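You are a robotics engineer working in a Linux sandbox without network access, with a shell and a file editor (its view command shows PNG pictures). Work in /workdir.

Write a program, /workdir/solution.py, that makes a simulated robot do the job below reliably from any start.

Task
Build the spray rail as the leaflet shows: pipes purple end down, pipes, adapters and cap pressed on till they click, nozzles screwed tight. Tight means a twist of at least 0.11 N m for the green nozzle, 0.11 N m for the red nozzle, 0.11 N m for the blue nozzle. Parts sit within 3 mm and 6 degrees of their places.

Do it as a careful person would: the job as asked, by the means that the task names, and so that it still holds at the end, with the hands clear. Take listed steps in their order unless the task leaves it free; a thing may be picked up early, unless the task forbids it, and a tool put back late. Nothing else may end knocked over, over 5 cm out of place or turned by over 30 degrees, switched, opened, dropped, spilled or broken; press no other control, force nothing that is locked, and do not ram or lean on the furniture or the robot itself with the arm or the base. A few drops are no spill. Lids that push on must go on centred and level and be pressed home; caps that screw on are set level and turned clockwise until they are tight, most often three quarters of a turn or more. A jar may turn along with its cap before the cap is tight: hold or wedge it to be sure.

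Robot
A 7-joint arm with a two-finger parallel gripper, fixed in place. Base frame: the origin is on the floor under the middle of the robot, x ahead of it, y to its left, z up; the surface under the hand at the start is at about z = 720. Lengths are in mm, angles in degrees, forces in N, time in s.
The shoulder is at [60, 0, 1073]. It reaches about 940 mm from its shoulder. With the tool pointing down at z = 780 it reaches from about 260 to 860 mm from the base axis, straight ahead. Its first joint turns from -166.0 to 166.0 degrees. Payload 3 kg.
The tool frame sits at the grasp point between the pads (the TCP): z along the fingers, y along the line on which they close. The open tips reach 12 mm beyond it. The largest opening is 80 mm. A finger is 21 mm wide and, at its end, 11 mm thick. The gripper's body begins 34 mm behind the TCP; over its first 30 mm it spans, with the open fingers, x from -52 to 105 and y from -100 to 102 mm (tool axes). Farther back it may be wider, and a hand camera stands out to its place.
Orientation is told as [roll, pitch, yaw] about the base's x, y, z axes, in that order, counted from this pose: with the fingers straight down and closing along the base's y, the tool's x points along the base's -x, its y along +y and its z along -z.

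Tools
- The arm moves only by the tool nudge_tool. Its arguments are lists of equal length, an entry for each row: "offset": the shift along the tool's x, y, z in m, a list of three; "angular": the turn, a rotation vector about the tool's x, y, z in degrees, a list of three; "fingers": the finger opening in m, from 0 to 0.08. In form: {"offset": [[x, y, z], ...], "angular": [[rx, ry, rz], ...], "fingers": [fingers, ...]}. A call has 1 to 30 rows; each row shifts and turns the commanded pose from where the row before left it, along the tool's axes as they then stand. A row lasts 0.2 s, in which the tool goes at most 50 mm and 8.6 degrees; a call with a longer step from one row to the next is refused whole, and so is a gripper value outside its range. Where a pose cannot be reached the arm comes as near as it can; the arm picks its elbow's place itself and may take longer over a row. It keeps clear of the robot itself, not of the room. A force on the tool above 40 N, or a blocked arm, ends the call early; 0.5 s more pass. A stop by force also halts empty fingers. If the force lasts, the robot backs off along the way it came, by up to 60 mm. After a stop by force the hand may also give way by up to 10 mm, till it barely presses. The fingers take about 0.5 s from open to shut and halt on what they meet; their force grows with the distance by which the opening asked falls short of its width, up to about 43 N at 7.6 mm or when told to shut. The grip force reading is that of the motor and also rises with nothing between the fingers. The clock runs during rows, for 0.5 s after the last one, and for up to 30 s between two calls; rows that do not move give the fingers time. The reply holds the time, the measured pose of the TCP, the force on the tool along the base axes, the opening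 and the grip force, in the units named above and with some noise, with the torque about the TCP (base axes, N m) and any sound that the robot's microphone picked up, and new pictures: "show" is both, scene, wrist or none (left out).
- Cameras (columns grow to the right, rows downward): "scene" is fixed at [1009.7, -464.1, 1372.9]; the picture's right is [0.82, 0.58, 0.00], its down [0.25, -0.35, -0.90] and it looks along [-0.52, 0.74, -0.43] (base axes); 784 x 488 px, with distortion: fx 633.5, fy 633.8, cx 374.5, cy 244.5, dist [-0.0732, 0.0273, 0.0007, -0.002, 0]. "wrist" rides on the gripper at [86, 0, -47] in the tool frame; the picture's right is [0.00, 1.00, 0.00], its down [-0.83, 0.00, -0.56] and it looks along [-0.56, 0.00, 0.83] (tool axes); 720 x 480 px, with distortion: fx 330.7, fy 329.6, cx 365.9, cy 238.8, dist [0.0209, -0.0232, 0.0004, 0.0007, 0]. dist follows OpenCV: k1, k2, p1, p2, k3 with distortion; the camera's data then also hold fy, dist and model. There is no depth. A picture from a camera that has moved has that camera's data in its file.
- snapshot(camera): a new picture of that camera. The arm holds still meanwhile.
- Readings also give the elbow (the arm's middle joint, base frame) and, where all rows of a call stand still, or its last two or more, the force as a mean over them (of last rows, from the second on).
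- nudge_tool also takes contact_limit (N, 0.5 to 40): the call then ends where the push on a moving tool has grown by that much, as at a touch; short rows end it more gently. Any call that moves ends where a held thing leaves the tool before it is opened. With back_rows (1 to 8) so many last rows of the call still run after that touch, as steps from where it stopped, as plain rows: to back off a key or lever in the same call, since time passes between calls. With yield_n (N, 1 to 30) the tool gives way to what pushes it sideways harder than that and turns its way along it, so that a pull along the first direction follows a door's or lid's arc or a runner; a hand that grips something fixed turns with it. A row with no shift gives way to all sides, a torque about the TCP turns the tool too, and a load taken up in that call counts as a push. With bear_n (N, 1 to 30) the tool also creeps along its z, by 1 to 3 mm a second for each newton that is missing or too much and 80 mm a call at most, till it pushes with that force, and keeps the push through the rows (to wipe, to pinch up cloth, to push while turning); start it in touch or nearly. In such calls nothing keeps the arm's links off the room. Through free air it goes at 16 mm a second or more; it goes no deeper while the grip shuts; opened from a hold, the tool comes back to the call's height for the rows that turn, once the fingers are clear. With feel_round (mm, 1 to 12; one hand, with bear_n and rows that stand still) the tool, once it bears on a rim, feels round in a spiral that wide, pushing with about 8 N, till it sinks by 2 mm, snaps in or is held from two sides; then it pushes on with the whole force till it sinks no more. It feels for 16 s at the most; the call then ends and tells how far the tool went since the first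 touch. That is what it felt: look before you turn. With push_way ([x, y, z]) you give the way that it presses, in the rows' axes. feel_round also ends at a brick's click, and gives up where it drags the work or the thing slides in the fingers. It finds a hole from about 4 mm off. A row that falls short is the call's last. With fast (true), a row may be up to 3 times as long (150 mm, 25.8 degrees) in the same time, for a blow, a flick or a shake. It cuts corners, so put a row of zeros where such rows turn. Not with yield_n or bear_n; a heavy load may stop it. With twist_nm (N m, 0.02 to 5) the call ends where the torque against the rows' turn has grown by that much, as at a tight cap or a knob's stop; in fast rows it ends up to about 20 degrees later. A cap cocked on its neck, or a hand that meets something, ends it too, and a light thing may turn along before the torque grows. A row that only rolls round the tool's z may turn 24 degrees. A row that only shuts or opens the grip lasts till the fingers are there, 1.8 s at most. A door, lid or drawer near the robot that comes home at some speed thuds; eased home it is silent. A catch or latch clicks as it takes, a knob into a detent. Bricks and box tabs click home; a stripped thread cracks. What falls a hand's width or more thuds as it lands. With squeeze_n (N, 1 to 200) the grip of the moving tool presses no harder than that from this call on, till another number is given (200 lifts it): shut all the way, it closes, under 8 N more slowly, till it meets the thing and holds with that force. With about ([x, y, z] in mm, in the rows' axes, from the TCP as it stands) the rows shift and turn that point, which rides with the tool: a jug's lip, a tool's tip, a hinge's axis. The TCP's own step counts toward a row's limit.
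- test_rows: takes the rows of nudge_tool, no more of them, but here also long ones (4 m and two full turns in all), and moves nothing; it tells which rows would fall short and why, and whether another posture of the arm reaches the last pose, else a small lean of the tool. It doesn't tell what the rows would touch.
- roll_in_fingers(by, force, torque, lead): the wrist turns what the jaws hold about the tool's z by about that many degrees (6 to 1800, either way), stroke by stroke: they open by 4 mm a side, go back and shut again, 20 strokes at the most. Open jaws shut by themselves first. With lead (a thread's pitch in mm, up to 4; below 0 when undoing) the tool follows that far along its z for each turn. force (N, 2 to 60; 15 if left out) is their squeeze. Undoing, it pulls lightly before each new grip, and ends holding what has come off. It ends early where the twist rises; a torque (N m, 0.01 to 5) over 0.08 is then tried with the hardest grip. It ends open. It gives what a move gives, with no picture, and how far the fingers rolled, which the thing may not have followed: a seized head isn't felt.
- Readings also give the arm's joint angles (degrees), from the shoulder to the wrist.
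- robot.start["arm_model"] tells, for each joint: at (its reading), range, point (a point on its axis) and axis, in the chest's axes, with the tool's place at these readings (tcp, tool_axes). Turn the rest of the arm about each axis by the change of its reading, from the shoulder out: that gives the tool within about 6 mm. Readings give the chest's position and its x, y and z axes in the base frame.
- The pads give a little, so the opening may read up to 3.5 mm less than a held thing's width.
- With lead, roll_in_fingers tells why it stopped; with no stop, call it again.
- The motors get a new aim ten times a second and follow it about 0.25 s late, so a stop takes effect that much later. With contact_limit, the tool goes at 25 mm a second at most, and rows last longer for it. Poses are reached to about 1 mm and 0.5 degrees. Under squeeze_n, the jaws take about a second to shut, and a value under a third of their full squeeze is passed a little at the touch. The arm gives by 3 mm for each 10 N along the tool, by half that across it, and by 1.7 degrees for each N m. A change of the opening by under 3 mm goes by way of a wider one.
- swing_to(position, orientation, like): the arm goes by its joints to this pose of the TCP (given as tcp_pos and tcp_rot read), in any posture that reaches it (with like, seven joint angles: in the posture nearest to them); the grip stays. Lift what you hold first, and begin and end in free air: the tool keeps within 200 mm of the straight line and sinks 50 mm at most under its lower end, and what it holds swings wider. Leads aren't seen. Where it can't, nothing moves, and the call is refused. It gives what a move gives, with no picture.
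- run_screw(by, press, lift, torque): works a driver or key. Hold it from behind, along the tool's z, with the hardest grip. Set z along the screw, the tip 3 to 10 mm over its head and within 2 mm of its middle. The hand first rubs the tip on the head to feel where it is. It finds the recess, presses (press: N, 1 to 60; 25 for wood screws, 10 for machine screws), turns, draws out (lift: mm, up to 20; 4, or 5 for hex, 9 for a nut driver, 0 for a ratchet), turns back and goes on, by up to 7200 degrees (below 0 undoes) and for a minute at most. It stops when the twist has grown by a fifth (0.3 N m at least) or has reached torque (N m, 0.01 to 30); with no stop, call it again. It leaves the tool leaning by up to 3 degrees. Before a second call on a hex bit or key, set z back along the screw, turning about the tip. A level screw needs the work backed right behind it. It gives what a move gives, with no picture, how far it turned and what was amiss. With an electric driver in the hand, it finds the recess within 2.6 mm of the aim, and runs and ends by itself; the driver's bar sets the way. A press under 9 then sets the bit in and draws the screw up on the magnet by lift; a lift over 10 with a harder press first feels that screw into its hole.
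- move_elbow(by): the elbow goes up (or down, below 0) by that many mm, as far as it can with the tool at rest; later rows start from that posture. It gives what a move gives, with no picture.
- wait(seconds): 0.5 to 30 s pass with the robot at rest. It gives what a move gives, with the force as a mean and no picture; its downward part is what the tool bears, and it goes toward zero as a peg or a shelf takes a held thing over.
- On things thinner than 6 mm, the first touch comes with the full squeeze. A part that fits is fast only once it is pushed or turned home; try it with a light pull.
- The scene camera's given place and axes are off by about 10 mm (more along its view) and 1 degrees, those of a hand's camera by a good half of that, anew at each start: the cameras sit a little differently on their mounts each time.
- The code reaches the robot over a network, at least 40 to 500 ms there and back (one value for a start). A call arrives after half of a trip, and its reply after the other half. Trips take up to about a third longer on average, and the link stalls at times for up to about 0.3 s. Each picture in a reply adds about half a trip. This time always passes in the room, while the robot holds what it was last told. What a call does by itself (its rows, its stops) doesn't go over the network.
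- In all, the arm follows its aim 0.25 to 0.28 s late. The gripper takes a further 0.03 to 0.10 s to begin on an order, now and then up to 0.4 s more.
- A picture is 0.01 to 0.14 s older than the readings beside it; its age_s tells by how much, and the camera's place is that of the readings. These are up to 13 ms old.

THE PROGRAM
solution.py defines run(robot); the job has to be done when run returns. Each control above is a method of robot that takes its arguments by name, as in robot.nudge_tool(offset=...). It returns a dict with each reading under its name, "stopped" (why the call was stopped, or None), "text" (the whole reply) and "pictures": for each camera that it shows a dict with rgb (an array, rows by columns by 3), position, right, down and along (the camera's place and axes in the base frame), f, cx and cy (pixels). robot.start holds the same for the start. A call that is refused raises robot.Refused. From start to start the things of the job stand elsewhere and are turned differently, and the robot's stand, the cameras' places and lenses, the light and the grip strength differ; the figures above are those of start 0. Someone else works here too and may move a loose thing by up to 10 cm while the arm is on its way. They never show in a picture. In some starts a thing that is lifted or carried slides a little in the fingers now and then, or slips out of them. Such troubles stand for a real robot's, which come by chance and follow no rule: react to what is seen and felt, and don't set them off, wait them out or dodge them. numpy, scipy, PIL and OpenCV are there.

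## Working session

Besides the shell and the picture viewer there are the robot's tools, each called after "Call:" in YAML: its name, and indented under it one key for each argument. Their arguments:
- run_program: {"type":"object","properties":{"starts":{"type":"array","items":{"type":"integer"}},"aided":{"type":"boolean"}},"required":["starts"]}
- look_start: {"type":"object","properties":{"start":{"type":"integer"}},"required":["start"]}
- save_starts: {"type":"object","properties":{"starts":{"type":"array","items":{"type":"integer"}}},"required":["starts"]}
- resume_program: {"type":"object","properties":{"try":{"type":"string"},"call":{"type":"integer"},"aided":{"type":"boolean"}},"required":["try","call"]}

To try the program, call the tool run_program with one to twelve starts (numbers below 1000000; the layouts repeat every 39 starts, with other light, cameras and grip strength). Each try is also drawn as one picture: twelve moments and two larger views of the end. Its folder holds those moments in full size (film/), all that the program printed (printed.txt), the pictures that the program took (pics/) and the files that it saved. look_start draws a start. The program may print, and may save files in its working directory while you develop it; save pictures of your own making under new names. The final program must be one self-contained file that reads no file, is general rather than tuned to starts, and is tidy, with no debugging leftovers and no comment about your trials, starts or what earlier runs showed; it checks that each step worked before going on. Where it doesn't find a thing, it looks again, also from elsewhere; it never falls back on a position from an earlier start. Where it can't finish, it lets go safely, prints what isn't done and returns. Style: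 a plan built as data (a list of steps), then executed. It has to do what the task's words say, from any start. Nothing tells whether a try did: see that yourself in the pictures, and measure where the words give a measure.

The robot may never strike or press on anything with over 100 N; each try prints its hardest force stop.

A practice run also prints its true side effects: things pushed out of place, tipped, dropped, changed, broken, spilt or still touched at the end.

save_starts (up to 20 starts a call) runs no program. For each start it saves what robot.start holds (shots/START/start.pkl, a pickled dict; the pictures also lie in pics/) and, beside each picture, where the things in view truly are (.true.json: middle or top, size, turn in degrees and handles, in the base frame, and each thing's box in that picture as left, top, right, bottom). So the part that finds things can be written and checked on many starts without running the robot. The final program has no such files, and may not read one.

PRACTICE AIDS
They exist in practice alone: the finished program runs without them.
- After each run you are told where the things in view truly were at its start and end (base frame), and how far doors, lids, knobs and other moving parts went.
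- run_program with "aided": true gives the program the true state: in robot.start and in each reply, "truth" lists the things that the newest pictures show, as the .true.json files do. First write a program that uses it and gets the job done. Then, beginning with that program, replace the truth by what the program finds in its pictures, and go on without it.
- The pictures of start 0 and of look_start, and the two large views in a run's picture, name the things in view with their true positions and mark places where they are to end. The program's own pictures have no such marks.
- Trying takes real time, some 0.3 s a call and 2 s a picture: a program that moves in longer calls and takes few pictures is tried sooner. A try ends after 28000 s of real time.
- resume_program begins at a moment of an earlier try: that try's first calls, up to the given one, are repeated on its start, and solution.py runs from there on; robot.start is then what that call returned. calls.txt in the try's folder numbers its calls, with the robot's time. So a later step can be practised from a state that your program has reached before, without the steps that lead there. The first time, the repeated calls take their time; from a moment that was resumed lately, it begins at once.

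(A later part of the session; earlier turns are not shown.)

View /workdir/v/m.png

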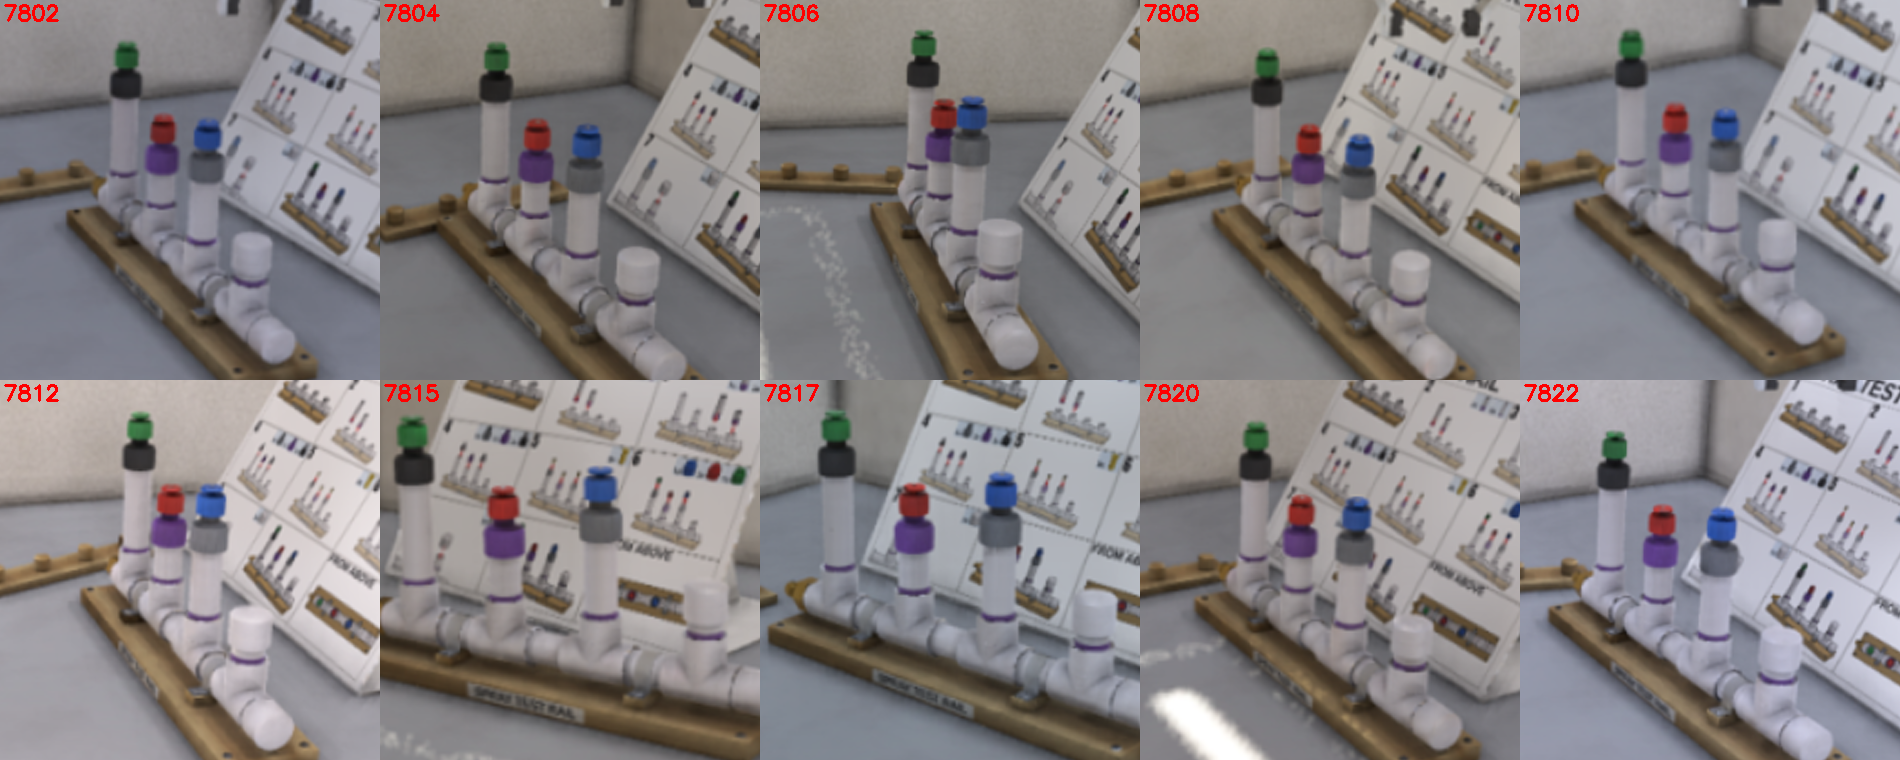

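View /workdir/v/m2.png

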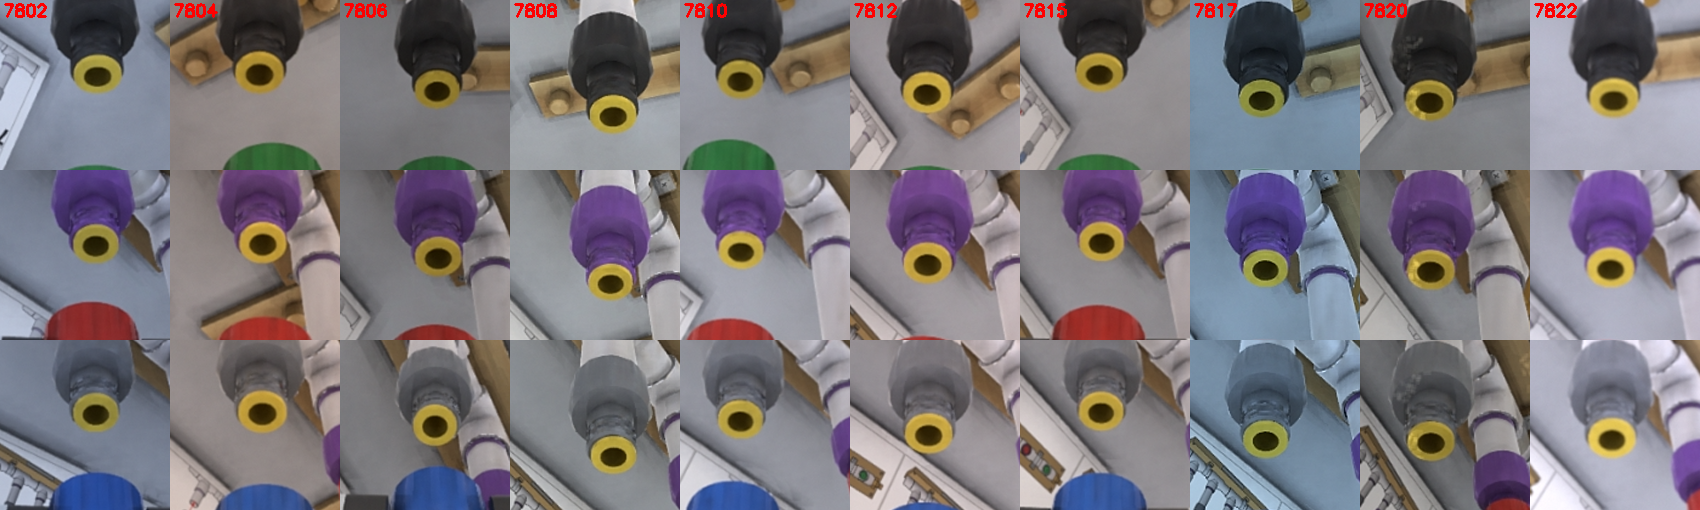

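```bash
cd /workdir && cmp solution.py runs/039_start7822/solution.py && cmp solution.py runs/037_start34/solution.py && echo "same as tested"; grep -nE "open\(|pickle|truth|imwrite|imread|np\.load|TODO|debug" solution.py; grep -n "^import\|^from" solution.py; wc -l solution.py; grep -h -v "is built" runs/03[789]_start*/printed.txt | cut -c1-90 | sort | uniq -c
```

```text
same as tested
6:import copy
7:from dataclasses import dataclass, replace
9:import cv2
10:import numpy as np
11:from scipy.optimize import least_squares
12:from scipy.spatial.transform import Rotation
2060 solution.py
      1 Not done: stub pipe, medium riser, purple adapter, black adapter, grey adapter, first scre
      1 Stopped: the stub pipe could not be fitted
      2 flush cap: something has been moved
      1 green nozzle: something has been moved
      1 medium riser: it stands 4.6 mm too high
      1 second screen: something has been moved
      5 stub pipe: it is nowhere in view
      2 stub pipe: something has been moved
      1 stub pipe: the arm was stopped on its way (stopped in row 7: the held thing left the tool;
```

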